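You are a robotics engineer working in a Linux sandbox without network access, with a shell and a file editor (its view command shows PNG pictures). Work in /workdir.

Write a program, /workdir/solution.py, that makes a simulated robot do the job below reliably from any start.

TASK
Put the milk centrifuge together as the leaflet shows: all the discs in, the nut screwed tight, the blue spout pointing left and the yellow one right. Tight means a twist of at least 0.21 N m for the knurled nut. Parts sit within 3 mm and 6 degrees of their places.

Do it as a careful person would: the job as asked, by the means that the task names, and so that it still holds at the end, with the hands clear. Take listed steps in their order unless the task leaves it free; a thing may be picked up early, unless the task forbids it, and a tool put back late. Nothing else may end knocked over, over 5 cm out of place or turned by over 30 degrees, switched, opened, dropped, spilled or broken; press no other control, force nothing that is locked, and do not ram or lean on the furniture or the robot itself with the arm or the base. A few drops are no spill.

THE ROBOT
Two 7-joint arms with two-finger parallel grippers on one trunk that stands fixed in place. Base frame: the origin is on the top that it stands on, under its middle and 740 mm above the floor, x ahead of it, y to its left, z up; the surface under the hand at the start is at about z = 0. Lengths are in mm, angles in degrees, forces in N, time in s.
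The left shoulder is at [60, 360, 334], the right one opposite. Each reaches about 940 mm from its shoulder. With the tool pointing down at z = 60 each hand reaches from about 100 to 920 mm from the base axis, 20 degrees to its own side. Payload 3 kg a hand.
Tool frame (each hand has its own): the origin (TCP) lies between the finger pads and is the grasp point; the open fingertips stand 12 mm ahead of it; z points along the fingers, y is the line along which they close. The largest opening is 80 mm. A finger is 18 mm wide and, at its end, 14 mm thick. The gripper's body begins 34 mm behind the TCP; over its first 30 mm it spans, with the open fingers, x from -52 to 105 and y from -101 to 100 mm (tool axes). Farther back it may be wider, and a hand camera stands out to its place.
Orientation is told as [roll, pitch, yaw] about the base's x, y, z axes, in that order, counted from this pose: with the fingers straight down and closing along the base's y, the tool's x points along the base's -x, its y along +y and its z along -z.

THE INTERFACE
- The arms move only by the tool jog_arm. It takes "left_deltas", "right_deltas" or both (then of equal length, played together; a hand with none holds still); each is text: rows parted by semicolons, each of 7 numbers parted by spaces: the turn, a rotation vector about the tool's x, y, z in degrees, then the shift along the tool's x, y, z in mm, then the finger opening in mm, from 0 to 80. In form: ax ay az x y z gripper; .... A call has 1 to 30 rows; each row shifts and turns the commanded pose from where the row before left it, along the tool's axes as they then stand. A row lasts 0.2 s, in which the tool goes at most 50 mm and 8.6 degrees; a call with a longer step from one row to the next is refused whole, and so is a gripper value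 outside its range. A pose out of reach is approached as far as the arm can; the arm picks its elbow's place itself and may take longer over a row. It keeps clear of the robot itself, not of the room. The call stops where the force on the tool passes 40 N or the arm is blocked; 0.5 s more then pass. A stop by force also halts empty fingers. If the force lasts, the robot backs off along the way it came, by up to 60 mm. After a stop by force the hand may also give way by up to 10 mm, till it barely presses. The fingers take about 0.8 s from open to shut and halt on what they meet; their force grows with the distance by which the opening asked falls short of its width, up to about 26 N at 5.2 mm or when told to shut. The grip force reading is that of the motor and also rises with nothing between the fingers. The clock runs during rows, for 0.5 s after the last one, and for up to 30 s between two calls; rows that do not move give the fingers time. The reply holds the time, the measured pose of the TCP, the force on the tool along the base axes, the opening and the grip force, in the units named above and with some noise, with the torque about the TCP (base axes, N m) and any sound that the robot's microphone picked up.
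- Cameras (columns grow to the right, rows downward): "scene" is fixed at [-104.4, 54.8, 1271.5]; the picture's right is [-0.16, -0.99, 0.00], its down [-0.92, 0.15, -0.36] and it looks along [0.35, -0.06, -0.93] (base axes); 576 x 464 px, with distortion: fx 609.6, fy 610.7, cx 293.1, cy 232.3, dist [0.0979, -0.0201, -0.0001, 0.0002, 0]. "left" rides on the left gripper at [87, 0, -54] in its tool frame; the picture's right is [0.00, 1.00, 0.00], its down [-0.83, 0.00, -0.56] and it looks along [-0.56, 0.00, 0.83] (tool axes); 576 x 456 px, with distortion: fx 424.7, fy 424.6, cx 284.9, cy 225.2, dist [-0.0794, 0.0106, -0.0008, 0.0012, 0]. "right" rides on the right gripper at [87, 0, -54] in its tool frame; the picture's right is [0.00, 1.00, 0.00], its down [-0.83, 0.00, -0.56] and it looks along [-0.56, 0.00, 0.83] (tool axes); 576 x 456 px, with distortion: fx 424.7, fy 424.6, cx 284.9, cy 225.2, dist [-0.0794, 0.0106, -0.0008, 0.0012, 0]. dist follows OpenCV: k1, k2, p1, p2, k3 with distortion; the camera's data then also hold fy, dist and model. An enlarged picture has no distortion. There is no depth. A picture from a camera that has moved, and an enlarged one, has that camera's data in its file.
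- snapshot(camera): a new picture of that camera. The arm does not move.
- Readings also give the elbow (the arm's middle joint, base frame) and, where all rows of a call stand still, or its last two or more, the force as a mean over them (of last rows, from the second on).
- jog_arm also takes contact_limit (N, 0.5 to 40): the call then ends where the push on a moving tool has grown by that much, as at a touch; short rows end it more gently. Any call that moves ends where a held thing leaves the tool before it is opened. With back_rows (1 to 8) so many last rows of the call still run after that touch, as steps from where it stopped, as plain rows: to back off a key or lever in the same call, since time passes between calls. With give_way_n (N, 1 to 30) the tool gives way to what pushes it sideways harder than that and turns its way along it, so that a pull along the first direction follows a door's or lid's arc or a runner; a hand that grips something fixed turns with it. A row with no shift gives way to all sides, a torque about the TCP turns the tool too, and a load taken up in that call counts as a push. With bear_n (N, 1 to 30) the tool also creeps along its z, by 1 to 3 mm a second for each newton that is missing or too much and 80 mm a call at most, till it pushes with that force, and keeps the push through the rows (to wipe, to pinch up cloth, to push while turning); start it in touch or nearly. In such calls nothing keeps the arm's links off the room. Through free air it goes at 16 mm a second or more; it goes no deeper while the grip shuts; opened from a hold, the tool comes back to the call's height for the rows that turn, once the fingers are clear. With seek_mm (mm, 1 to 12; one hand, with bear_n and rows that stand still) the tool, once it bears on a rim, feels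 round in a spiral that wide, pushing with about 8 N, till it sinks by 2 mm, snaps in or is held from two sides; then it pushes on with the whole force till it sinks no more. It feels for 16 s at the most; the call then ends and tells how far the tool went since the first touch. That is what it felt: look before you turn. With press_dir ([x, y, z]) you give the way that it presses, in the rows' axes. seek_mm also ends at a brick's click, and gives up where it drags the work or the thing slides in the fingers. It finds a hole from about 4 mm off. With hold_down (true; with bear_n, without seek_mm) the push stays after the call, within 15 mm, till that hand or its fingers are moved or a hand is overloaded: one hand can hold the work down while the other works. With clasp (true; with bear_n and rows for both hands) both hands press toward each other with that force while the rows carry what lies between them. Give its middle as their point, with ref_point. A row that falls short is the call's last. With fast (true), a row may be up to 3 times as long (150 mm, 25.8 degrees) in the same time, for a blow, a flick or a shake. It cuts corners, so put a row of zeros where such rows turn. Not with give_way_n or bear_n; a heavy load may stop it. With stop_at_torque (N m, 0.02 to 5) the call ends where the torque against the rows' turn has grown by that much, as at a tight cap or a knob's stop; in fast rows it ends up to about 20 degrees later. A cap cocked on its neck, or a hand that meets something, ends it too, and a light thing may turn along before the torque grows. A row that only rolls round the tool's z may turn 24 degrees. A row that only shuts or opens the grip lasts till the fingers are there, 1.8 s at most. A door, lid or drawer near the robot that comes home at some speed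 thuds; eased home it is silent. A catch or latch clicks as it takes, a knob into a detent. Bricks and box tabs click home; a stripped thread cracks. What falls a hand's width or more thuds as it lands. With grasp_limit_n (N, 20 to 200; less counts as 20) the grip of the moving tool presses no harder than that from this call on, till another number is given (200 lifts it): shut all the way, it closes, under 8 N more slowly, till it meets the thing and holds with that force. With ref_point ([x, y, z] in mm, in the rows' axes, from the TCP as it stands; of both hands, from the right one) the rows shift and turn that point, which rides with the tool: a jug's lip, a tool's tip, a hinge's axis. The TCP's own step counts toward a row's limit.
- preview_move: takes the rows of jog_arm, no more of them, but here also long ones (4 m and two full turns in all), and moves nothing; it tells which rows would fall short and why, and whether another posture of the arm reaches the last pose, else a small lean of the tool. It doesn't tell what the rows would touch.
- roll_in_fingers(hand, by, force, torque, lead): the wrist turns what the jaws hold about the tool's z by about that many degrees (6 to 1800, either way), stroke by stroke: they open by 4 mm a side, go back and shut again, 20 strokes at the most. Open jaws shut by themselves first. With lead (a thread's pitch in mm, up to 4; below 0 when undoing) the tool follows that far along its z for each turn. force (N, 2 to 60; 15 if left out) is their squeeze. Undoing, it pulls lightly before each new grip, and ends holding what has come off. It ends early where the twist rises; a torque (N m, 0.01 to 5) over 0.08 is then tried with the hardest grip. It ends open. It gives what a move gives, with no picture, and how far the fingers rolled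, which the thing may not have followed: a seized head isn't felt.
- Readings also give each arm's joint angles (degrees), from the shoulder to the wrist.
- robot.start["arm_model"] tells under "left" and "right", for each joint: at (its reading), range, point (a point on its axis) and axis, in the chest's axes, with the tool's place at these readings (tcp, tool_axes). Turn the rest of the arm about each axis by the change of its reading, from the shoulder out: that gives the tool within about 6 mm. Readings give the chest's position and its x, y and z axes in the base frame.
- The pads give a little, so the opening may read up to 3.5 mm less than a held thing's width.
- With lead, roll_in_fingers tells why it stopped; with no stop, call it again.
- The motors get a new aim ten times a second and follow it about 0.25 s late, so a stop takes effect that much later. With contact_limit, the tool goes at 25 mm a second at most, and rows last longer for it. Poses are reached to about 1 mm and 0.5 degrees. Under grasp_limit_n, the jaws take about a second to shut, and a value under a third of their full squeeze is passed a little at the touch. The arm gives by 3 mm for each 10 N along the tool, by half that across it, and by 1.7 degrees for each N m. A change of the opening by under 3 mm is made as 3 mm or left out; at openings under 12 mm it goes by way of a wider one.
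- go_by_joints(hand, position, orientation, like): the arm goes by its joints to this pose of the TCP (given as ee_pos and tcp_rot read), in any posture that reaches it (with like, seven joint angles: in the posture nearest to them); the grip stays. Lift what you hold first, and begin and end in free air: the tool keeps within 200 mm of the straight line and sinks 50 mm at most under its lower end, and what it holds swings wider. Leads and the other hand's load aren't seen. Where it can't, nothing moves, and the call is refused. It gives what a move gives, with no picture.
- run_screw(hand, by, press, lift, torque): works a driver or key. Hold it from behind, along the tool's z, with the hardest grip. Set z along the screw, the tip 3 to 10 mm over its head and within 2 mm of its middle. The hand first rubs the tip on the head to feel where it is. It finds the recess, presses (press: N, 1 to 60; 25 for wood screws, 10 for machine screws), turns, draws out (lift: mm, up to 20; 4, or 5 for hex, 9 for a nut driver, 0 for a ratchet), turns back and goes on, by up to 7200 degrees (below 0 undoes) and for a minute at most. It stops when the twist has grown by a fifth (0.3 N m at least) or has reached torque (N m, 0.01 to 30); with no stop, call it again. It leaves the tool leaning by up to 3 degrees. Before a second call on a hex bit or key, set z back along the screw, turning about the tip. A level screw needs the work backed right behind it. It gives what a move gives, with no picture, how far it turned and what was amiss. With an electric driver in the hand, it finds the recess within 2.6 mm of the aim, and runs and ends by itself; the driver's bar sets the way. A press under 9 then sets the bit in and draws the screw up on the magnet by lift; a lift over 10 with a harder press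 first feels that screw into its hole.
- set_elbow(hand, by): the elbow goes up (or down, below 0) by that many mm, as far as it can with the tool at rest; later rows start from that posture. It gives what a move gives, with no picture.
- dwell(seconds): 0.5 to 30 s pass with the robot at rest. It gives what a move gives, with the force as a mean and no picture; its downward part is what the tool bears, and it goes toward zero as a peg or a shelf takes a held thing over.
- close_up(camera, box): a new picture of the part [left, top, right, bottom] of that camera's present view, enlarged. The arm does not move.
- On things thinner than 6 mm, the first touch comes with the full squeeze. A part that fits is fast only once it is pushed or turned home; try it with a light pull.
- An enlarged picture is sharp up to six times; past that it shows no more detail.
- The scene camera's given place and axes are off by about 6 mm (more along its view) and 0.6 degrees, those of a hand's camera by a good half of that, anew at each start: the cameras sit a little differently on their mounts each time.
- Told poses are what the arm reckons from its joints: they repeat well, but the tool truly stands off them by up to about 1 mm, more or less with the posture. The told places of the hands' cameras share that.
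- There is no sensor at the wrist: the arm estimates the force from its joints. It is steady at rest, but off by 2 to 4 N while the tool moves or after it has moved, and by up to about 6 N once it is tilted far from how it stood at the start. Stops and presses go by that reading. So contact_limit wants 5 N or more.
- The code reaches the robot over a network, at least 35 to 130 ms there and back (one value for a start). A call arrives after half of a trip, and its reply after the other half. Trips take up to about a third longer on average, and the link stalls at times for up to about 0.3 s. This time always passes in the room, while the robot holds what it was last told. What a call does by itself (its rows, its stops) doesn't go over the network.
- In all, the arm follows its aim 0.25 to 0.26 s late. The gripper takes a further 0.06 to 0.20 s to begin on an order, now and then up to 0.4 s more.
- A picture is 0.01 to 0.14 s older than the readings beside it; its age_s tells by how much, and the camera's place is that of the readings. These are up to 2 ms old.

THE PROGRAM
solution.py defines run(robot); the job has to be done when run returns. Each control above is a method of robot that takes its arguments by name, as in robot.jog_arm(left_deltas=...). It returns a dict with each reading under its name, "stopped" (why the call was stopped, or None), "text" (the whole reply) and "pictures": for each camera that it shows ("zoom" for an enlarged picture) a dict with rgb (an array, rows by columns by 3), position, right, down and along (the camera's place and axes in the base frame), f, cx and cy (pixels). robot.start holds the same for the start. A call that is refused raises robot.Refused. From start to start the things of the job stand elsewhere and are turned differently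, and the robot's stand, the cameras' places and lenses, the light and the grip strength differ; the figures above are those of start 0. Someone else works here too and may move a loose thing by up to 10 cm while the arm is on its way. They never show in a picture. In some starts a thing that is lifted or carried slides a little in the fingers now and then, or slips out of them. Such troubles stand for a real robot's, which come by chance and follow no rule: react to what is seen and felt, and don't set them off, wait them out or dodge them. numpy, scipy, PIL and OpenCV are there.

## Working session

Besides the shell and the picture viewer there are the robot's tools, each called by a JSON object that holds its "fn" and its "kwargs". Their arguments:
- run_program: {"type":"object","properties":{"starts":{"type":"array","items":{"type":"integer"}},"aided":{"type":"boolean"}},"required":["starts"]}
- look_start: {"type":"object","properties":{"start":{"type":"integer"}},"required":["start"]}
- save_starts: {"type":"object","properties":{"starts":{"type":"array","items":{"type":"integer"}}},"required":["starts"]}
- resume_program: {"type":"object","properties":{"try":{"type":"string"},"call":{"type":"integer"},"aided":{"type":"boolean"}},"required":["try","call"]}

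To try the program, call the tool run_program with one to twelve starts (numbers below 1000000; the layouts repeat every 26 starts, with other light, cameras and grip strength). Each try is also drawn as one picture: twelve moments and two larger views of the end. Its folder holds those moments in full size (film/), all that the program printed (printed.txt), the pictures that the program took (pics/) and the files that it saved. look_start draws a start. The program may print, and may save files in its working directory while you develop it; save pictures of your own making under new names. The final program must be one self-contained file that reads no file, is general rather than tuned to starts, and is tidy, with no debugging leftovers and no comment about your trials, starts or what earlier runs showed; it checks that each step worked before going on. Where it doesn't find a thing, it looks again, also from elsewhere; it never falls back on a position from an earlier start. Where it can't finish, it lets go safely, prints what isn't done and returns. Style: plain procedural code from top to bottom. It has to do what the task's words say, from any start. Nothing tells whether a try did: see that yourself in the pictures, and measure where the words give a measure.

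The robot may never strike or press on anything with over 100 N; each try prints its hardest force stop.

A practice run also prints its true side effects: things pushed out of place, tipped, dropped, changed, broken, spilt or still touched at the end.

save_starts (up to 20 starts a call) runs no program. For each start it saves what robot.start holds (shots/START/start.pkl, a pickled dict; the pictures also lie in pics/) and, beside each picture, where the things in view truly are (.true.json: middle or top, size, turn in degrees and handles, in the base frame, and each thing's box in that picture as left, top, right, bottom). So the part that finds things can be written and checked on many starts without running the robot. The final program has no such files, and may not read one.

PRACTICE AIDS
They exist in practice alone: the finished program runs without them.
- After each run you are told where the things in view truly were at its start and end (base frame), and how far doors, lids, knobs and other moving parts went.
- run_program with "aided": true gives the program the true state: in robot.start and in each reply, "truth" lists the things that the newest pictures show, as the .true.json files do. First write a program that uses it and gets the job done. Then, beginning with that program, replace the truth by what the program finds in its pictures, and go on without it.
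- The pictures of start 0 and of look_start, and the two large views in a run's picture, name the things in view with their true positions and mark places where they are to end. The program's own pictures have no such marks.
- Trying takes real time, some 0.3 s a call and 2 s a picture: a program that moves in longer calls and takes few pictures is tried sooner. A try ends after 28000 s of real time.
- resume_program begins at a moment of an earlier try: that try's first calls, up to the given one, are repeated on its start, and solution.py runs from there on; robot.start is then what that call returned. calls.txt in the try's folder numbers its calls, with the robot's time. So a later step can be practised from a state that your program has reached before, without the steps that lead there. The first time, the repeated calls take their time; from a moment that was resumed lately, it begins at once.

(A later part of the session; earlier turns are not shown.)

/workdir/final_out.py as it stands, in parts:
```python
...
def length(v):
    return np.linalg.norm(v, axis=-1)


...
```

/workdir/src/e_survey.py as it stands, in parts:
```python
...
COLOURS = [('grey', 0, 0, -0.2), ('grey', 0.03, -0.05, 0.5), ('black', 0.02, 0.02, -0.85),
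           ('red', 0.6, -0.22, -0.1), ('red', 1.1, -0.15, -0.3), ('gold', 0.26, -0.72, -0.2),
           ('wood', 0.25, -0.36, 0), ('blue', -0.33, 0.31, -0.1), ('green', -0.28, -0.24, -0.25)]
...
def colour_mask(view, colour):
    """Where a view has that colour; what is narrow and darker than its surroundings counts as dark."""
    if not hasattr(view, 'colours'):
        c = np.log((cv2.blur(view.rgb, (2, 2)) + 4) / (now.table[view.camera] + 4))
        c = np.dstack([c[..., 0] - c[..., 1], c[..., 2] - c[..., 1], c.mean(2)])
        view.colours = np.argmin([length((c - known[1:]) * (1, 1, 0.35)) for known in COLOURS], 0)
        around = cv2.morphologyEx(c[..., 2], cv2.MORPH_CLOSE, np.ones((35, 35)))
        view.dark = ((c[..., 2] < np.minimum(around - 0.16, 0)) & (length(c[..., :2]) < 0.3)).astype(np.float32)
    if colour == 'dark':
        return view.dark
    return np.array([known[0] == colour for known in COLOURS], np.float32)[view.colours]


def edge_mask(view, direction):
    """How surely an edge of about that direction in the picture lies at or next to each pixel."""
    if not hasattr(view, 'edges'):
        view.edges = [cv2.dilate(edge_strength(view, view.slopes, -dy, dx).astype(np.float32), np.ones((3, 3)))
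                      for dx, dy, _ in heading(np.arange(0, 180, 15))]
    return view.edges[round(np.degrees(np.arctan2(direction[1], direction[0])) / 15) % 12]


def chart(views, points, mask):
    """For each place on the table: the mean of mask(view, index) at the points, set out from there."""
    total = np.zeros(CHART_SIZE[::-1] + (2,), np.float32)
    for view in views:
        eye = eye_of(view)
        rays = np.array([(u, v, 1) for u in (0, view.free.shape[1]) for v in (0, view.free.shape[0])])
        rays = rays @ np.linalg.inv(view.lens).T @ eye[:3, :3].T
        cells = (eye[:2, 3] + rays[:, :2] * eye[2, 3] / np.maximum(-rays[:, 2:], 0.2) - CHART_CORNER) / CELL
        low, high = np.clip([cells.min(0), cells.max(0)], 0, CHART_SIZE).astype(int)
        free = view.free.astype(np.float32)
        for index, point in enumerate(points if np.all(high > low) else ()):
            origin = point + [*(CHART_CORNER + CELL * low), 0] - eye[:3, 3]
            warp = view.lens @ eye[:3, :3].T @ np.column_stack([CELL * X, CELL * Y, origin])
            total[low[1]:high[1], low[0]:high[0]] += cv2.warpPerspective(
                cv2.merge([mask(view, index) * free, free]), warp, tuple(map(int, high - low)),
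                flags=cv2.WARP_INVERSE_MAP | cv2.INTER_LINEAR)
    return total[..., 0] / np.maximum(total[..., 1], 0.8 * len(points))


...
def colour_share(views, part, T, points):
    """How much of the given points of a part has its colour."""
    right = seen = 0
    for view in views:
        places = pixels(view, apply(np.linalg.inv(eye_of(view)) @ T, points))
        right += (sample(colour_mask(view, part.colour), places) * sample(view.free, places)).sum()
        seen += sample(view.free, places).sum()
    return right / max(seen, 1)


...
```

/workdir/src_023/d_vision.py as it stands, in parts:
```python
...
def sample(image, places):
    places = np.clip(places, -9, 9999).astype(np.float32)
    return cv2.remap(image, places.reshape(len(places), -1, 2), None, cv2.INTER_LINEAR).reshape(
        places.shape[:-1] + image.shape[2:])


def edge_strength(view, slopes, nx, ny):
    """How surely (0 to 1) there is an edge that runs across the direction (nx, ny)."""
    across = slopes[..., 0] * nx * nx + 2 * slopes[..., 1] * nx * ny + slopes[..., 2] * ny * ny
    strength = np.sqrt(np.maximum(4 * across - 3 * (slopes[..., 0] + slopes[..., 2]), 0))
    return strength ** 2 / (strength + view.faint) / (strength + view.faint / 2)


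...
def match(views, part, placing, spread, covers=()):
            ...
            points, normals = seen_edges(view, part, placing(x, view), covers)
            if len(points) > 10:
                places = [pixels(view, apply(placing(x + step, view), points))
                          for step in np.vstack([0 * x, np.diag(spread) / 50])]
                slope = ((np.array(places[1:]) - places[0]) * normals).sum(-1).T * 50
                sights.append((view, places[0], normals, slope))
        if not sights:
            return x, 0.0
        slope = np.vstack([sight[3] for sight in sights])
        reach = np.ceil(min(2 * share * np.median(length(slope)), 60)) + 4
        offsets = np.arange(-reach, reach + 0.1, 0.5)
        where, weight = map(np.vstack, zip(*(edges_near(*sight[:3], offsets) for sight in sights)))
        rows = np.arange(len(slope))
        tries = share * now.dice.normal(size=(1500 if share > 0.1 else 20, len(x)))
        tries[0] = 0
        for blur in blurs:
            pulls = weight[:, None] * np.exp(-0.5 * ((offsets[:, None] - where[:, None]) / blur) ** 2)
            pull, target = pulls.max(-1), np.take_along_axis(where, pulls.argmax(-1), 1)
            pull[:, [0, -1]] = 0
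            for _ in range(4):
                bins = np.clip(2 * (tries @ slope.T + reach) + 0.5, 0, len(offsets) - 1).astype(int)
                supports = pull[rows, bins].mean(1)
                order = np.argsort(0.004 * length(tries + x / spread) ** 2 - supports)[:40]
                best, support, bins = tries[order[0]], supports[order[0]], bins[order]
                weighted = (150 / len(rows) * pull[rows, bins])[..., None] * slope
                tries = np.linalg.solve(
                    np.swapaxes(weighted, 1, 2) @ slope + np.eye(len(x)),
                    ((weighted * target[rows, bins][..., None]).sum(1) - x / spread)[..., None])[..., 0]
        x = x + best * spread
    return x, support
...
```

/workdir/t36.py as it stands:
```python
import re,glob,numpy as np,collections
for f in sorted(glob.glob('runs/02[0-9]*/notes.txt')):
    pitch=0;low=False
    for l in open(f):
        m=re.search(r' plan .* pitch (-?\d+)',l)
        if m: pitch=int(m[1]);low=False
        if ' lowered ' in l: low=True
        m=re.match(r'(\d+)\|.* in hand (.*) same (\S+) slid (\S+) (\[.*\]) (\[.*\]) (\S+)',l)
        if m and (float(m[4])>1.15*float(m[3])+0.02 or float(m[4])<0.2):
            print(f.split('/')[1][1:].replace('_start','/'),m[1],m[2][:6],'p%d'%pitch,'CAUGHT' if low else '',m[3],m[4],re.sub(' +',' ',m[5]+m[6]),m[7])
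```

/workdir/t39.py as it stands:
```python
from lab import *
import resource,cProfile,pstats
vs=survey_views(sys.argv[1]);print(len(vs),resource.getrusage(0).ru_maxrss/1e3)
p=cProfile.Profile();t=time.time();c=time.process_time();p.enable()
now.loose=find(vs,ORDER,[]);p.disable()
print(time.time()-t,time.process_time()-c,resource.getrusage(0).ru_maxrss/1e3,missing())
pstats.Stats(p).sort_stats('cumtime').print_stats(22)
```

```bash
cd /workdir; cp -r src src_028; python3 - <<'E'
import re
p='src/e_survey.py';s=open(p).read()
s=s.replace("""        view.colours = np.argmin([length((c - known[1:]) * (1, 1, 0.35)) for known in COLOURS], 0)
        around = cv2.morphologyEx(c[..., 2], cv2.MORPH_CLOSE, np.ones((35, 35)))
        view.dark = ((c[..., 2] < np.minimum(around - 0.16, 0)) & (length(c[..., :2]) < 0.3)).astype(np.float32)
    if colour == 'dark':
        return view.dark
    return np.array([known[0] == colour for known in COLOURS], np.float32)[view.colours]
""","""        distances = [length((c - np.float32(known[1:])) * np.float32((1, 1, 0.35))) for known in COLOURS]
        view.colours = np.argmin(distances, 0).astype(np.uint8)
        around = cv2.morphologyEx(c[..., 2], cv2.MORPH_CLOSE, np.ones((35, 35)))
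        view.dark = (c[..., 2] < np.minimum(around - 0.16, 0)) & (length(c[..., :2]) < 0.3)
    if colour == 'dark':
        return view.dark * np.uint8(255)
    return np.array([255 * (known[0] == colour) for known in COLOURS], np.uint8)[view.colours]
""")
s=s.replace('''"""Where a view has that colour; what is narrow and darker than its surroundings counts as dark."""''','''"""255 where a view has that colour; what is narrow and darker than its surroundings counts as dark."""''')
s=s.replace('''"""How surely an edge of about that direction in the picture lies at or next to each pixel."""''','''"""How surely (0 to 255) an edge of about that direction in the picture lies at or next to each pixel."""''')
s=s.replace("""cv2.dilate(edge_strength(view, view.slopes, -dy, dx).astype(np.float32), np.ones((3, 3)))""","""cv2.dilate(np.uint8(255 * edge_strength(view, view.slopes, -dy, dx)), np.ones((3, 3)))""")
s=s.replace("""        free = view.free.astype(np.float32)
        for index""","""        free = 255 * view.free
        for index""")
s=s.replace("cv2.merge([mask(view, index) * free, free])","cv2.merge([mask(view, index) & free, free])")
s=s.replace("0.8 * len(points))","0.8 * 255 * len(points))")
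s=s.replace("""        right += (sample(colour_mask(view, part.colour), places) * sample(view.free, places)).sum()
""","""        right += (sample(colour_mask(view, part.colour), places) / 255 * sample(view.free, places)).sum()
""")
open(p,'w').write(s)
p='src/d_vision.py';s=open(p).read()
s=s.replace("""        slope = np.vstack([sight[3] for sight in sights])
        reach = np.ceil(min(2 * share * np.median(length(slope)), 60)) + 4
        offsets = np.arange(-reach, reach + 0.1, 0.5)
""","""        slope = np.vstack([sight[3] for sight in sights], dtype=np.float32)
        reach = int(min(2 * share * np.median(length(slope)), 60)) + 5
        offsets = np.arange(-reach, reach + 0.1, 0.5, dtype=np.float32)
""")
s=s.replace("""            pulls = weight[:, None] * np.exp(-0.5 * ((offsets[:, None] - where[:, None]) / blur) ** 2)
            pull, target = pulls.max(-1), np.take_along_axis(where, pulls.argmax(-1), 1)
            pull[:, [0, -1]] = 0
            for _ in range(4):
                bins = np.clip(2 * (tries @ slope.T + reach) + 0.5, 0, len(offsets) - 1).astype(int)
""","""            pull, target = np.zeros((2, len(rows), len(offsets)), np.float32)
            for place, strength in zip(where.T[..., None], weight.T[..., None]):
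                near = strength * np.exp(-0.5 * ((offsets - place) / blur) ** 2)
                pull, target = np.maximum(near, pull), np.where(near > pull, place, target)
            pull[:, [0, -1]] = 0
            for _ in range(4):
                bins = np.clip(np.float32(2 * tries) @ slope.T + 2 * reach + 0.5, 0, len(offsets) - 1).astype(np.int16)
""")
open(p,'w').write(s)
E
python3 t39.py 016_start6 | cut -c1-150 | head -22; grep -n "colour_mask\|edge_mask" src/*.py | cut -c1-120
```

```text
8 227.308
31.31930708885193 36.522723097000004 252.024 []
         2335063 function calls (2334761 primitive calls) in 31.319 seconds

   Ordered by: cumulative time
   List reduced from 215 to 22 due to restriction <22>

   ncalls  tottime  percall  cumtime  percall filename:lineno(function)
        1    0.015    0.015   31.319   31.319 src/e_survey.py:136(find)
       13    0.104    0.008   24.575    1.890 src/e_survey.py:80(proposals)
      118    2.498    0.021   23.389    0.198 src/e_survey.py:38(chart)
    25376   19.593    0.001   19.593    0.001 {warpPerspective}
       89    0.002    0.000    6.708    0.075 src/e_survey.py:115(examine)
       89    0.001    0.000    5.193    0.058 src/d_vision.py:140(locate)
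       89    1.747    0.020    5.184    0.058 src/d_vision.py:94(match)
       59    0.001    0.000    4.449    0.075 src/e_survey.py:57(colour_chart)
      800    0.165    0.000    2.789    0.003 src/b_parts.py:115(outline)
      741    0.023    0.000    2.528    0.003 src/d_vision.py:78(seen_edges)
      974    0.462    0.000    2.131    0.002 src/b_parts.py:105(hidden)
     4919    1.424    0.000    1.841    0.000 src/e_survey.py:16(colour_mask)
      974    0.633    0.001    1.626    0.002 src/b_parts.py:92(inside)
     1567    0.031    0.000    1.460    0.001 src/e_survey.py:62(colour_share)
src/e_survey.py:16:def colour_mask(view, colour):
src/e_survey.py:30:def edge_mask(view, direction):
src/e_survey.py:58:    masks = {id(view): colour_mask(view, colour) for view in views}
src/e_survey.py:67:        right += (sample(colour_mask(view, part.colour), places) / 255 * sample(view.free, places)).s
src/e_survey.py:91:                      lambda view, index: edge_mask(view, directions[chosen[index]] @ view.told[:3, :
```

```bash
cd /workdir; python3 - <<'E'
import cv2,numpy as np,time
print(cv2.__version__,cv2.getNumThreads())
M=np.array([[1.5,0.1,0],[0.05,1.5,0],[0.0001,0.0002,1]])
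for ch in (1,2,3,4):
  for dt in (np.uint8,np.float32):
    for fl in (cv2.INTER_LINEAR,cv2.INTER_NEAREST):
        im=np.zeros((456,576,ch),dt);t=time.process_time()
        for _ in range(200): cv2.warpPerspective(im,M,(300,350),flags=cv2.WARP_INVERSE_MAP|fl)
        print(ch,dt.__name__,fl,(time.process_time()-t)/200*1e3)
E
```

```text
4.12.0 2
1 uint8 1 0.764540735
1 uint8 0 0.35504907500000016
1 float32 1 0.5991896600000002
1 float32 0 0.3374269599999999
2 uint8 1 0.80887023
2 uint8 0 0.46440125
2 float32 1 0.84587301
2 float32 0 0.472483165
3 uint8 1 0.7434901199999999
3 uint8 0 0.4616388100000002
3 float32 1 0.919911015
3 float32 0 0.39942535
4 uint8 1 0.5981512699999991
4 uint8 0 0.414443565
4 float32 1 0.9663028899999992
4 float32 0 0.4314421749999997
```

```bash
cd /workdir; for r in 026 027 028; do echo == $r; cat runs/${r}_start0/printed.txt | cut -c1-170; done; cat x1.py x2.py; for s in 0 15; do echo; awk '/===== nut/,/===== blue/' runs/025_start$s/notes.txt | head -32 | cut -c1-150; done
```

```text
== 026
[]
open ([0.9, -1.5, 0.0], 0.08)
open+10 ([0.6, -0.9, 1.0], 0.11)
shut 28.5 ([1.5, -0.1, 1.4], 0.2)
+10 ([0.8, 0.3, 0.8], 0.03) -34.9
+10 ([0.4, 0.8, -0.4], 0.08) -45.2
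+10 ([2.0, 1.0, 0.3], 0.1) -55.1
+10 ([0.0, 0.3, 0.2], 0.05) -64.9
+10 ([-0.8, 0.1, 0.5], 0.22) -74.8
+10 ([-0.4, -0.1, 0.5], 0.13) -84.9
open ([-0.5, -0.2, 0.4], 0.13)
[]
pull [0.1 0.4 2.7] ([1.2, 1.8, -2.0], 0.05)
[]
== 027
dx 0.7 [ 1.  -0.2 12.2] seen [ 0.8 -0.3 12. ] t0.2 0.44
 down 10.6/0.0 9.4/-0.2 9.4/-0.2 9.4/4.0 9.4/6.7 9.4/9.5 [1.1 0.4 9.4] seen [1.  0.3 8.5] t0.4 0.44
 up 9.4/6.7 9.4/4.2 9.4/1.3 9.4/-2.0 11.3/0.0 12.0/-0.4 12.7/-0.7 seen [ 1.   0.3 11.8] t0.3 0.46
dx 0 [ 0.1 -0.2 12.5] seen [ 0.  -0.3 11.6] t0.4 0.46
 down 11.5/-0.8 10.4/0.2 10.4/0.2 10.3/5.2 9.6/5.4 9.2/7.6 9.2/8.4 9.0/10.9 [1.  0.5 9. ] seen [1.  0.3 5. ] t0.5 0.13
 up 9.0/8.5 9.0/5.7 9.0/3.2 8.9/0.1 9.8/-0.9 10.3/-1.2 11.7/-1.4 12.3/-1.6 13.3/-1.2 seen [0.8 0.3 9.3] t0.4 0.13
dx -0.7 [-0.7  0.3 11.7] seen [-0.6  0.2  7.7] t0.7 0.13
 down 11.8/-1.1 10.9/0.8 10.9/2.9 10.8/5.0 10.9/7.5 9.8/6.9 8.8/9.0 8.8/11.4 [-0.6  0.4  8.8] seen [-0.6  0.2  3.4] t0.4 0.23
 up 8.8/8.3 8.9/5.8 8.9/3.6 8.9/0.5 9.4/-0.6 10.3/0.2 11.2/0.0 12.0/0.1 13.4/0.4 seen [-0.6 -0.5  8.3] t1.2 0.21
== 028
(1, 0) [1.5 0.2 9. ] 0.2 seen [1.4 0.1 8.5] t0.2 0.45
(1, 0.6) [1.1 0.4 9.4] -0.1 seen [1.  0.3 8.8] t0.2 0.43
(1, 1.2) [1.7 1.7 9.6] 0.3 seen [0.5 2.  9.3] t10.1 0.23
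(1, 1.8) [1.1 1.7 9.4] 1.6 seen [-0.1  2.   9. ] t10.0 0.23
(1, -0.6) [ 1.  -0.4  9.6] 2.4 seen [-0.3 -0.1  9.3] t10.1 0.22
(1, -1.2) [ 1.8 -1.5  9.7] 1.6 seen [ 0.6 -1.3  9.4] t9.9 0.25
(1, -1.8) [ 0.7 -1.9 10.3] 1.1 seen [-0.5 -1.7 10. ] t9.9 0.21
(1.6, 0) [ 1.  -0.1  9.5] 0.7 seen [-0.7  0.2  8.9] t14.8 0.37
(2.2, 0) [ 2.4 -0.3  9.6] 2.2 seen [ 1.2 -0.2  9.3] t9.9 0.21
(2.8, 0) [2.1 0.5 9.3] 2.3 seen [0.3 0.8 8.7] t14.8 0.38
(0.5, 0) [1.  0.2 9.4] 0.9 seen [-0.2  0.3  9.2] t9.8 0.22
low [0.9 0.1 9.3] 0.7
turned 40 9.3/3.7 -> 12.5/-0.7 seen [ 0.5  1.3 12.2] t9.5 0.28
low [1.2 0.3 9.5] 3.1
turned 60 8.7/5.0 -> 9.4/0.8 seen [ 0.2 -0.7  9.3] t5.2 0.46
low [ 0.6 -0.1  9. ] 1.8
turned 120 9.1/2.6 -> 12.0/-1.7 seen [ 1.  -0.3 12.1] t5.3 0.46
low [ 1.1 -0.5 10. ] 1.1
def rest_read(hand):
    play(hand, still(hand,4)); return np.array(now.reading[hand+'_force']).tolist(), now.reading[hand+'_ft_torque'][2]
def experiment():
    hand='right'; now.opening[hand]=42; seat=seat_of('nut')
    print(truth(hand,'nut'))
    R=tool(hand)[:3,:3]
    settle(hand,pose(seat[:3,3]+14*Z,R),0.8)
    print('open',rest_read(hand))
    roll(hand,10,4);print('open+10',rest_read(hand))
    set_fingers(hand,0);print('shut',width(hand),rest_read(hand))
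    for k in range(6):
        roll(hand,10,4);print('+10',rest_read(hand),round(yaw_of(tool(hand)),1))
    set_fingers(hand,42);print('open',rest_read(hand));print(truth(hand,'nut'))
    set_fingers(hand,0);T=tool(hand)
    jog(hand,raised(T,3),1);print('pull',(tool(hand)-T)[:3,3],rest_read(hand));print(truth(hand,'nut'))
def fz(hand):
    return round(now.reading[hand+'_force'][2],1)
def experiment():
    hand='right'; now.opening[hand]=0; seat=seat_of('nut')
    grip=np.eye(4);R=tool(hand)[:3,:3]
    g=pose((-0.2,-0.3,14.2),R.T)
    now.held=Record(name='nut',hand=hand,span=32,grip=g,seen=g)
    def foot(): return (tool(hand)@g)[:3,3]-seat[:3,3]
    def nutz():
        v=look(hand);T,s=max((locate([v],'nut',raised(v.tool@g,d),(0.3,0.3,1.5,1,1,0),stack_covers(),pivot=7*Z) for d in (-3,0,3)),key=lambda r:r[1])
        return 'seen %s t%.1f %.2f'%((T-seat)[:3,3],tilt_of(T),s)
    def step(dz,n=1):
        play(hand,[[0,0,0,0,0,-dz/n,0]]*n+still(hand,2))
        return '%.1f/%.1f'%(foot()[2],fz(hand))
    for dx in (0.7,0,-0.7):
        settle(hand,pose(seat[:3,3]+(dx,0,12))@np.linalg.inv(g),0.3)
        print('dx',dx,foot(),nutz())
        out=[]
        for k in range(8):
            out.append(step(-1))
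            if fz(hand)>9: break
        print(' down',*out,foot(),nutz())
        print(' up',*[step(1) for k in range(len(out)+1)],nutz())

423|531|1034 ===== nut
427|539|1041    review nut 0.45 0.50
427|539|1041    review float 0.35 0.10
427|539|1041    review tank 0.40 0.65
427|539|1041 plan nut right [-19.9  20.8  -2.4 134.4   2.   24.8 -99. ] pitch 0 span 32 93.22 33.27
431|543|1045 measured nut [ 534.7 -557.4   -0.2] [ 0.6 -0.6 -0.2] tilt 0.44 0.36
431|543|1045    level [ 534.6 -557.5   -0. ] 0.36
433|544|1046 measured nut [ 534.7 -557.3   -0.5] [ 0.1  0.1 -0.5] tilt 0.93 0.38
433|544|1046    level [ 534.5 -558.1   -0.1] 0.36
436|548|1049    lower  0.17
436|548|1049 down [-0.3 -0.4  0.2] [0.5, -0.3, -0.3]
437|550|1050 shut 28.90 26.20 [0.7, -0.3, -0.1]
438|550|1051 gripped [-0.2 -0.3 14.2] [-0.  -0.4 -0.2] 0.41 free [-1.   0.   0.6] [ 0.  -0.4  0. ] 0.44
441|553|1055 in hand nut same 0.42 slid 0.40 [-0.  0.  0.] [-0.1 -0.  -0. ] 28.90
441|553|1056 place nut [  45.8  -19.9    0.3  161.5   -0.1   38.6 -119. ] 43.86
444|557|1062 in hand nut same 0.44 slid 0.44 [-2.1 -0.1  1.2] [ 0.5 -1.4  0. ] 28.90
446|558|1065 in hand nut same 0.46 slid 0.43 [-1.1 -0.1  0.7] [ 0.4 -0.7 -0. ] 28.90
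446|558|1065 under [ 0.7 -0.  95.5] 0.39
449|561|1069    lower stopped in row 4 (right hand): the force on the tool changed 3.28
449|561|1069 lowered [ 0.2 -0.2  9.3] home 10.00 [1.2, 0.5, 0.1]
454|569|1082 nut 219.50 [0.5 1.  5.4] 0.07 8.37
461|579|1101 nut 219.90 [1.9 0.3 5.6] 0.09 7.45
468|589|1181 nut 220.60 [ 1.6 -0.4  5.6] 0.08 6.53
475|599|1265 nut 220.40 [ 1.9 -0.4  4. ] 0.13 5.61
483|610|1357 nut 220.40 [1.2 0.5 2. ] 0.15 4.70
490|620|1432 nut 220.40 [ 1.2 -0.1 -0.3] 0.39 1.05
495|628|1505 STOPPED jog_arm stopped in row 11 (right hand): the torque grew by the amount asked; the commanded pose is now the measured on
495|628|1505    firm at 76.00 [0.2, 0.17, 0.15]
496|630|1527    then 91.20 [0.11, 0.14, 0.07] 28.90
499|633|1539 nut 91.20 [ 1.2 -0.2 -0.3] 0.40 0.67
505|647|1700 nut 204.70 [ 1.9  0.3 -0.3] 0.41 -0.19
511|659|1774 nut 204.70 [ 1.6 -0.2 -0.3] 0.43 -1.04

472|601|1102 ===== nut
476|607|1109    review nut 0.40 0.59
476|607|1109    review float 0.35 0.46
476|607|1109    review tank 0.37 0.35
476|607|1109 plan nut right [ -30.4    8.1   -5.7  156.9    3.1   15.1 -144. ] pitch 0 span 32 87.35 9.95
480|613|1114 measured nut [ 375.9 -593.9   -0.2] [ 1.1  1.6 -0.2] tilt 0.77 0.31
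480|613|1114    level [ 376.  -594.1    0. ] 0.30
482|614|1116 measured nut [ 375.9 -594.    -0.4] [-0.1  0.1 -0.4] tilt 0.82 0.36
482|614|1116    level [ 375.9 -594.6   -0.1] 0.33
486|619|1121    lower  0.46
486|619|1121 down [-0.1 -0.3  0.5] [-0.3, -1.3, 0.0]
487|620|1123 shut 28.90 37.20 [0.1, -0.9, -0.3]
488|620|1125 gripped [-0.2  0.2 14.5] [-0.3  0.2 -0.1] 0.43 free [-0.5 -0.1  0.2] [ 0.4 -0.4 -0. ] 0.44
491|623|1130 in hand nut same 0.39 slid 0.36 [-1.4  0.1  0.7] [-0.2 -0.8 -0. ] 28.90
491|623|1130 place nut [   5.   -26.9   45.6  160.5   28.    42.4 -139. ] 43.68
494|628|1137 in hand nut same 0.27 slid 0.32 [-4.7  0.2  1.7] [-0.7 -4.3  0. ] 28.90
496|629|1139 in hand nut same 0.27 slid 0.34 [-5.   0.2  1.9] [-0.7 -4.5 -0. ] 28.90
496|629|1140 under [-0.5 -0.2 95.7] 0.40
502|635|1147    lower stopped in row 5 (right hand): the force on the tool changed 3.05
502|635|1147 lowered [-0.7  0.7  9.1] home 10.00 [0.1, -1.9, 1.3]
507|642|1159 nut 219.80 [ 1.8 -0.6  4.9] 0.10 8.14
512|650|1184 SOUND heard: thud
514|653|1188 nut 220.50 [0.5 0.4 6.2] 0.04 7.22
519|660|1193 SETBACK the nut does not get tight
520|662|1195 ===== nut
522|666|1199 search [ 250. -580.] ['nut'] []
524|668|1202 search [ 520. -580.] ['nut'] []
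526|671|1205 search [ 250. -340.] ['nut'] []
528|674|1208 search [ 520. -340.] ['nut'] []
530|676|1211 search [ 250. -100.] ['nut'] []
532|679|1214 search [ 520. -100.] ['nut'] []
535|685|1220 search [250. 140.] ['nut'] []
```

```bash
cd /workdir; for r in runs/02[345]*; do echo $r; awk '/===== nut/,/===== blue/' $r/notes.txt | grep -E "gripped|under|lowered|\| *nut| nut [0-9]" | sed -E 's/^[0-9]+\|[0-9]+\|[0-9]+ //' | head -5 | cut -c1-110; done
```

```text
runs/023_start12
   review nut 0.44 0.54
gripped [ 0.6  0.3 14.8] [-0.5  0.3 -0.1] 0.43 free [-0.3  0.   0.2] [-0.1 -0.1 -0. ] 0.44
   review nut 0.44 1.20
gripped [ 0.9  0.4 14.5] [-0.   1.  -0.2] 0.45 free [-0.1 -0.   0.1] [0.2 0.1 0. ] 0.45
under [ 0.   0.3 95.3] 0.56
runs/023_start9
   review nut 0.45 0.11
gripped [-0.4  0.1 13.9] [ 0.2  0.5 -0.1] 0.44 free [-0.7  0.   0.4] [-0.1 -0.3  0. ] 0.45
under [ 0.7 -0.1 95.4] 0.40
lowered [ 0.6 -0.6 10.4] home 10.00 [1.2, -0.9, 1.6]
nut 220.00 [ 1.2 -0.2  7.8] 0.36 9.50
runs/024_start13
   review nut 0.50 0.57
gripped [ 0.   0.  14.1] [-0.1  0.3 -0.1] 0.52 free [-0.2  0.   0.1] [ 0. -0. -0.] 0.51
under [ 0.   0.2 95.3] 0.55
lowered [-0.  -0.3  9.2] home 10.00 [-0.3, 0.3, 1.6]
nut 220.30 [0.8 0.1 7.8] 0.42 8.30
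runs/024_start3
   review nut 0.42 0.59
gripped [ 0.3  0.2 13.2] [-0.5  0.1 -0.1] 0.36 free [-0.6 -0.   0.4] [ 0.  -0.3  0. ] 0.38
under [-0.  -0.2 95.7] 0.41
lowered [-0.3  0.1  9.3] home 10.00 [-0.3, -0.5, 1.7]
nut 220.50 [ 0.6 -0.4  7.8] 0.30 8.34
runs/024_start7
   review nut 0.47 0.58
gripped [ 0.8 -0.  14.5] [-0.   0.3 -0.2] 0.43 free [-0.8  0.   0.4] [-0.  -0.3  0. ] 0.47
   review nut 0.47 2.41
gripped [ 0.2  0.3 13.9] [ 0.3  0.3 -0. ] 0.48 free [-0.2 -0.   0.1] [ 0.  -0.1 -0. ] 0.48
under [-0.2 -0.  95.3] 0.55
runs/025_start0
   review nut 0.45 0.50
gripped [-0.2 -0.3 14.2] [-0.  -0.4 -0.2] 0.41 free [-1.   0.   0.6] [ 0.  -0.4  0. ] 0.44
under [ 0.7 -0.  95.5] 0.39
lowered [ 0.2 -0.2  9.3] home 10.00 [1.2, 0.5, 0.1]
nut 219.50 [0.5 1.  5.4] 0.07 8.37
runs/025_start14
   review nut 0.49 0.44
gripped [ 0.7  0.2 13.5] [ 0.3  0.2 -0.1] 0.46 free [-0.5  0.   0.3] [-0.  -0.2  0. ] 0.47
under [ 0.3  0.2 95.3] 0.45
lowered [ 0.2 -0.   9. ] home 10.00 [-0.3, -0.7, 0.6]
nut 220.10 [1.3 0.1 7.9] 0.38 8.11
runs/025_start15
   review nut 0.40 0.59
gripped [-0.2  0.2 14.5] [-0.3  0.2 -0.1] 0.43 free [-0.5 -0.1  0.2] [ 0.4 -0.4 -0. ] 0.44
under [-0.5 -0.2 95.7] 0.40
lowered [-0.7  0.7  9.1] home 10.00 [0.1, -1.9, 1.3]
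nut 219.80 [ 1.8 -0.6  4.9] 0.10 8.14
runs/025_start16
   review nut 0.40 0.53
gripped [ 0.5 -0.1 14.1] [-0.2 -0.7 -0.2] 0.34 free [-0.7  0.1  0.4] [-0.5 -0.2  0. ] 0.36
under [-0.1  0.  95.4] 0.46
lowered [-0.3 -0.1  9.1] home 10.00 [-0.5, 0.4, -0.6]
nut 220.50 [0.6 0.2 7.5] 0.29 8.18
runs/025_start17
   review nut 0.45 1.13
gripped [-0.3  0.2 14.4] [ 0.1  0.2 -0. ] 0.43 free [ 0.2 -0.  -0.1] [0.1 0.2 0. ] 0.43
under [-0.5  0.2 95.7] 0.52
lowered [ 0.  -0.2 10.8] home 10.00 [0.8, -1.3, 0.9]
nut 220.20 [ 1.6 -0.1  8.9] 0.40 9.85
runs/025_start18
   review nut 0.45 1.39
gripped [ 0.3  0.2 13.9] [-0.4  0.3 -0.1] 0.43 free [-0.8  0.1  0.4] [-0.2 -0.4 -0. ] 0.47
   review nut 0.36 2.94
gripped [ 0.2 -0.1 14.3] [-0.1 -0.8 -0. ] 0.31 free [-0.1 -0.   0.1] [ 0.  -0.1 -0. ] 0.31
under [ 0.6  0.  95.7] 0.45
runs/025_start19
   review nut 0.44 0.92
gripped [-0.1  0.4 13.8] [-0.9 -0.2 -0.1] 0.45 free [-1.3 -0.   0.7] [ 0.2 -0.6 -0. ] 0.47
under [-0.  -0.6 95.5] 0.47
lowered [-0.4 -0.1  9.2] home 10.00 [-1.1, 0.4, 1.8]
nut 219.40 [ 0.6 -0.9  7.7] 0.39 8.32
runs/025_start2
   review nut 0.44 0.34
gripped [ 1.   0.1 13.9] [-0.  -0.7 -0.1] 0.42 free [-1.4 -0.   0.8] [-0.1 -0.7 -0. ] 0.45
under [ 1.3  0.4 95.4] 0.38
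lowered [ 0.5 -0.1  9.3] home 10.00 [1.3, -0.3, 2.4]
nut 220.30 [1.7 0.4 7.5] 0.36 8.35
runs/025_start4
   review nut 0.43 0.54
gripped [-0.6 -0.  14.3] [ 0.   0.3 -0.2] 0.48 free [-0.5 -0.   0.3] [-0.  -0.1 -0. ] 0.48
under [-0.  -0.1 95.5] 0.47
lowered [0.  0.1 8.5] home 10.00 [0.0, -2.8, 0.5]
nut 220.10 [0.2 0.3 8. ] 0.33 7.58
runs/025_start5
   review nut 0.51 0.49
gripped [ 0.5 -0.1 13.9] [-0.3  0.3 -0.2] 0.47 free [-0.7 -0.   0.4] [ 0.  -0.3  0. ] 0.48
under [-0.2  0.2 95.4] 0.53
lowered [ 0.  -0.1  9.4] home 10.00 [0.8, 0.7, 2.0]
nut 220.10 [1.1 0.2 7.8] 0.41 8.49
runs/025_start6
runs/025_start8
   review nut 0.48 0.16
gripped [ 0.2  0.2 14.1] [-0.2  0.3 -0.1] 0.48 free [-0.1  0.   0. ] [-0.   0.1  0. ] 0.48
under [ 0.8 -0.6 95.2] 0.35
lowered [ 0.4 -0.1  8.8] home 10.00 [0.4, -0.2, -0.4]
nut 219.60 [1.4 0.3 7.5] 0.39 7.87
```

```bash
cd /workdir; grep -h " in hand " runs/02[345]*/notes.txt | awk '{n=$4; if($5!="same") n=n"_"$5; print n, $NF}' | sort -k1,1 -k2,2n | awk '{a[$1]=a[$1]" "$2; c[$1]++} END{for(k in a){m=split(a[k],v," "); print k, c[k], v[1],v[2],v[3],v[4],v[5],"..",v[int(m/2)],"..",v[m]}}'; grep -h " shut " runs/0[12]*/notes.txt | awk '$3<1.2' | head; awk '/===== yellow/,0' runs/025_start19/notes.txt | head -40 | cut -c1-170
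```

```text
brass_disc 48 33.80 33.80 34.30 34.30 34.30 .. 35.20 .. 35.40
nut 54 28.10 28.10 28.10 28.20 28.20 .. 28.70 .. 29.10
base 48 18.10 18.10 18.10 18.20 18.20 .. 18.70 .. 19.00
tank 42 1.80 1.80 1.80 1.90 1.90 .. 3.10 .. 3.40
ring 48 3.70 3.70 3.70 3.80 3.80 .. 4.30 .. 4.70
tap 48 6.80 6.80 12.90 12.90 13.20 .. 13.40 .. 43.50
cone 50 24.80 24.80 25.30 25.30 25.30 .. 25.80 .. 26.20
chamber 42 1.50 1.50 1.80 1.80 1.80 .. 2.30 .. 3.20
hood 48 42.00 42.00 42.20 42.20 42.20 .. 43.50 .. 43.80
disc 355 54.70 54.70 54.70 55.00 55.00 .. 56.30 .. 57.00
yellow_spout 44 1.30 1.60 1.80 1.80 1.80 .. 2.90 .. 20.20
float 45 47.70 47.70 47.70 47.70 47.70 .. 48.30 .. 49.10
blue_spout 61 1.90 2.40 2.50 2.50 2.60 .. 20.70 .. 21.00
594|757|1461 ===== yellow spout
598|765|1470    review yellow spout 0.52 0.28
598|765|1470    review tap 0.58 0.80
598|765|1470 plan yellow spout right [  21.8   11.8  -56.5  153.2 -153.4  -22.4   96. ] pitch 0 span 3.40 70.25 89.22
604|774|1479 measured yellow spout [ 264.3 -429.6    0.1] [0.4 0.7 0.1] tilt 0.35 0.53
604|774|1479    level [ 264.4 -429.3   -0.1] 0.50
606|776|1481 measured yellow spout [ 264.4 -429.6    0.2] [ 0.  -0.2  0.2] tilt 0.30 0.51
606|776|1481    level [ 264.6 -429.3    0. ] 0.45
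611|781|1486    lower  -0.52
611|781|1486 down [ 0.5  0.4 -0.5] [-1.7, 1.3, 1.2]
612|783|1488 shut 1.80 38.70 [-1.5, 1.6, 1.2]
613|783|1489 gripped [-0.2 47.  35.1] [ 1.   0.2 -0.2] 0.55 free [ 0. -0. -0.] [ 0.1 -0.  -0. ] 0.57
616|786|1495 in hand yellow spout same 0.55 slid 0.55 [-0.2  0.1  0.2] [-0.  -0.1  0. ] 1.60
616|786|1495 place yellow spout [ 37.7 -15.3   6.7 152.5   3.1  42.7 -79. ] 50.94
618|792|1508 refused right [  22.9  -13.7  -32.5  134.3 -106.8   -7.2   83.9] [ 37.7 -15.3   6.7 152.5   3.1  42.7 -79. ]
618|792|1508 refused right [  22.9  -13.7  -32.5  134.3 -106.8   -7.2   83.9] [ 30.3 -14.5 -12.9 143.4 -51.9  17.7   2.5]
622|798|1521 in hand yellow spout same 0.09 slid 0.59 [-1.7 -0.3  3.7] [ 0.6 -2.   0.2] 1.30
622|798|1521 SETBACK the yellow spout has slipped
623|800|1525 ===== yellow spout
632|814|1549 seated yellow spout [-1.8  2.4  1.4] tilt 4.44 yaw 1.26 0.22
632|814|1550    level [-1.2  0.7  0. ] 0.17
634|819|1560 search [350.5 -77.3] ['yellow spout'] []
636|821|1564 search [480.5 -77.3] ['yellow spout'] []
639|827|1572 search [350.5  52.7] ['yellow spout'] []
642|832|1579 search [220.5 -77.3] ['yellow spout'] []
644|835|1583 search [ 350.5 -207.3] ['yellow spout'] []
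646|838|1587 search [ 250.  -580.4] ['yellow spout'] []
648|840|1592 search [ 520.  -580.4] ['yellow spout'] []
650|843|1596 search [ 250.  -340.4] ['yellow spout'] []
652|845|1601 search [ 520.  -340.4] ['yellow spout'] []
654|848|1606 search [ 250.  -100.4] ['yellow spout'] []
656|851|1611 search [ 520.  -100.4] ['yellow spout'] []
659|856|1617 search [250.  139.6] ['yellow spout'] []
661|859|1621 search [520.  139.6] ['yellow spout'] []
663|861|1626 search [250.  379.6] ['yellow spout'] []
665|864|1630 search [520.  379.6] ['yellow spout'] []
665|864|1630 SETBACK the yellow spout is not to be found
665|864|1630 ===== yellow spout
675|880|1655 seated yellow spout [-1.4  2.1  1.5] tilt 3.36 yaw 0.96 0.21
675|880|1655    level [-0.9  0.5  0. ] 0.17
```

```bash
cd /workdir; grep -h " pressed " runs/02[345]*/notes.txt | awk '{print $NF}' | sort | uniq -c; grep -h -B3 "has slipped" runs/02[0-5]*/notes.txt | grep -E "in hand|slipped|STOPPED" | cut -c1-160; grep -h "leaves\|left the" runs/02*/notes.txt | head -5 | cut -c1-200; python3 t36.py | cut -c1-130
```

```text
     14 0.00
366|473|883 in hand disc same 0.05 slid 0.08 [ 1.5  0.3 -0.6] [-0.7  0.5  0. ] 56.50
366|473|883 SETBACK the disc has slipped
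115|179|523 in hand cone same 0.02 slid 0.05 [-5.7  0.  -2.6] [-0.1 -5.4 -0. ] 24.80
115|179|523 SETBACK the cone has slipped
792|1041|1912 in hand tap same 0.00 slid 0.00 [ 0. -0.  0.] [-0.  0.  0.] 13.80
792|1041|1912 SETBACK the tap has slipped
622|798|1521 in hand yellow spout same 0.09 slid 0.59 [-1.7 -0.3  3.7] [ 0.6 -2.   0.2] 1.30
622|798|1521 SETBACK the yellow spout has slipped
170|238|585 in hand disc same 0.05 slid 0.14 [-1.4 -0.1 -1.9] [-0.1 10.  -0. ] 56.50
170|238|585 SETBACK the disc has slipped
658|844|1725 in hand tap same 0.00 slid 0.00 [-0. -0.  0.] [ 0. -0.  0.] 13.80
658|844|1725 SETBACK the tap has slipped
688|937|1399 STOPPED go_by_joints stopped (right hand): the held thing left the tool; the commanded pose is now the measured one
688|937|1399 SETBACK the right arm was stopped on its way: stopped (right hand): the held thing left the tool; the commanded pose is now the measured one
20/4 89 ring p42  0.36 0.53 [0.3 0.3 0.3][-3.4 -0.4 0. ] 4.60
20/4 817 tap p0 CAUGHT 0.41 0.59 [ 0.4 0. -1.1][-0.2 -0.5 -0.1] 43.40
20/4 850 tap p0  0.28 0.39 [ 2.6 0. -4.8][ 0. -1.4 0. ] 14.10
20/4 854 tap p0  0.33 0.51 [ 3. 0. -8.5][-0.1 0.6 -0. ] 14.10
21/1 605 blue s p0  0.64 0.76 [-1.2 0.2 1.7][ 0. 0.3 -0.1] 20.80
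21/1 608 blue s p0  0.54 0.70 [ 1.4 -0. -0.6][-0.2 0.3 0. ] 20.80
21/1 649 yellow p20  0.30 0.42 [-0.3 -0.4 0.4][ 1.4 -0. -1.8] 3.40
22/10 640 chambe p0  0.33 0.40 [-0.2 0.1 0.5][-0.2 -0.3 0. ] 1.90
22/11 60 disc p32  0.06 0.49 [ 0.7 -1.3 1.1][ 0.1 -0.4 -0. ] 54.90
22/11 121 ring p42  0.44 0.56 [-0.3 -0.3 0.6][2.1 0.4 0. ] 4.60
22/12 98 ring p42  0.40 0.51 [-1. -0.5 1.1][ 2.3 0.1 -0. ] 4.60
23/12 96 ring p42  0.42 0.51 [-0.8 -0.4 0.9][ 2.3 1.1 -0. ] 4.20
23/12 360 disc p20 CAUGHT 0.10 0.56 [0.3 0.1 0.2][-1.1 13.7 -0. ] 55.50
23/12 366 disc p20 CAUGHT 0.08 0.51 [-0.7 -0.1 -1. ][ 0.8 -13.7 -0. ] 55.30
23/12 743 tap p42  0.29 0.74 [-3. 0.4 5.4][-0.3 1.8 -0.1] 6.80
23/12 803 tap p42  0.36 0.50 [-0.8 -0.1 0.4][-0.7 -0.5 -1.4] 43.10
23/9 576 blue s p0  0.63 0.77 [-1.4 0.6 1.9][-0.2 0.4 -0.3] 21.00
23/9 578 blue s p0  0.52 0.70 [ 1.4 0. -1.1][-0. -0. -0.] 21.00
24/13 430 nut p0  0.12 0.42 [ 1.1 -0. 2.1][-0.1 0.7 0. ] 28.10
24/3 685 float p0  0.42 0.53 [-0.6 0. 0.5][0. 0.2 0. ] 47.70
24/7 128 ring p42  0.44 0.56 [ 0.2 -0.2 1.2][1.1 2.2 0. ] 4.40
24/7 325 disc p0 CAUGHT 0.08 0.54 [ 0. 0.1 -0.3][-0.2 2.6 -0. ] 55.20
24/7 675 yellow p20  0.24 0.48 [-0.1 0.5 0.8][-0.8 0.4 -0.5] 3.10
24/7 806 tap p0  0.26 0.67 [-0.7 0.5 4.9][-0.4 -0.5 0.1] 43.10
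25/0 93 ring p42  0.49 0.59 [-0.5 0.3 0.7][-2.3 -0.2 -0. ] 4.70
25/15 99 ring p42  0.49 0.60 [-0.8 0.3 0.9][-3.2 0.7 -0. ] 4.40
25/15 366 disc p0 CAUGHT 0.05 0.08 [ 1.5 0.3 -0.6][-0.7 0.5 0. ] 56.50
25/15 370 disc p0 CAUGHT 0.04 0.09 [-0.2 0.8 0.7][-0.5 -0. -0. ] 55.60
25/15 496 nut p0  0.27 0.34 [-5. 0.2 1.9][-0.7 -4.5 -0. ] 28.90
25/16 90 ring p42  0.19 0.57 [-0.6 -0.2 -0.9][ 2.7 -3.2 -0. ] 4.50
25/16 115 cone p0  0.02 0.05 [-5.7 0. -2.6][-0.1 -5.4 -0. ] 24.80
25/16 118 cone p0  0.03 0.05 [-6.7 -0.4 -1.8][ 0.2 -6.6 -0. ] 24.80
25/16 215 disc p0  0.06 0.49 [ 0.2 -0. 2.8][-0.4 -4.7 0. ] 55.00
25/16 371 disc p20  0.23 0.59 [ 0. -0.1 0.3][ 0.7 6. -0. ] 55.50
25/16 440 hood p0  0.07 0.64 [-0.6 -0.2 3.6][ 0.2 -0.4 -0. ] 42.50
25/16 687 float p0  0.34 0.52 [-1.3 -0.1 0.5][ 0.2 -0. 0. ] 47.80
25/17 382 brass  p0  0.03 0.60 [ 0. -0.1 7.1][ 0.1 -0.1 0. ] 33.80
25/17 731 tap p0  0.08 0.48 [-0.6 0.5 11.5][-0.4 0.5 0.5] 12.90
25/17 733 tap p0  0.48 0.60 [-1. -0. 1.][ 0.1 -1.5 -0.4] 12.90
25/18 671 yellow p0  0.44 0.61 [-1.3 0.3 4.8][1.5 1.7 1. ] 2.60
25/18 792 tap p42  0.00 0.00 [ 0. -0. 0.][-0. 0. 0.] 13.80
25/18 796 tap p42  0.00 0.00 [-0. -0. 0.][ 0. -0. -0.] 13.80
25/19 93 ring p42  0.38 0.52 [-0.5 0.5 0.9][-2.5 -0.2 -0. ] 4.30
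25/19 416 hood p20  0.11 0.55 [-0.4 -0. 5.2][ 0. 1.8 -0. ] 42.00
25/19 622 yellow p0  0.09 0.59 [-1.7 -0.3 3.7][ 0.6 -2. 0.2] 1.30
25/2 103 ring p42  0.47 0.58 [-0.6 -0.5 0.8][2.5 0.3 0. ] 4.50
25/2 170 disc p0 CAUGHT 0.05 0.14 [-1.4 -0.1 -1.9][-0.1 10. -0. ] 56.50
25/2 173 disc p0 CAUGHT 0.05 0.40 [ 0.6 0. -0.3][-1.5 16.3 -0. ] 56.50
25/2 763 tap p0  0.26 0.37 [-0.9 -0.4 2.7][ 0.5 0.6 -0. ] 13.30
25/5 333 disc p20 CAUGHT 0.06 0.68 [ 1.2 0.1 -1. ][-0.4 14.4 -0. ] 55.70
25/5 341 disc p20 CAUGHT 0.08 0.58 [-2.9 -0.1 -1.4][ -1. -18. 0.] 55.00
25/5 658 tap p42  0.00 0.00 [-0. -0. 0.][ 0. -0. 0.] 13.80
25/5 663 tap p42  0.00 0.00 [-0. 0. 0.][0. 0. 0.] 13.80
```

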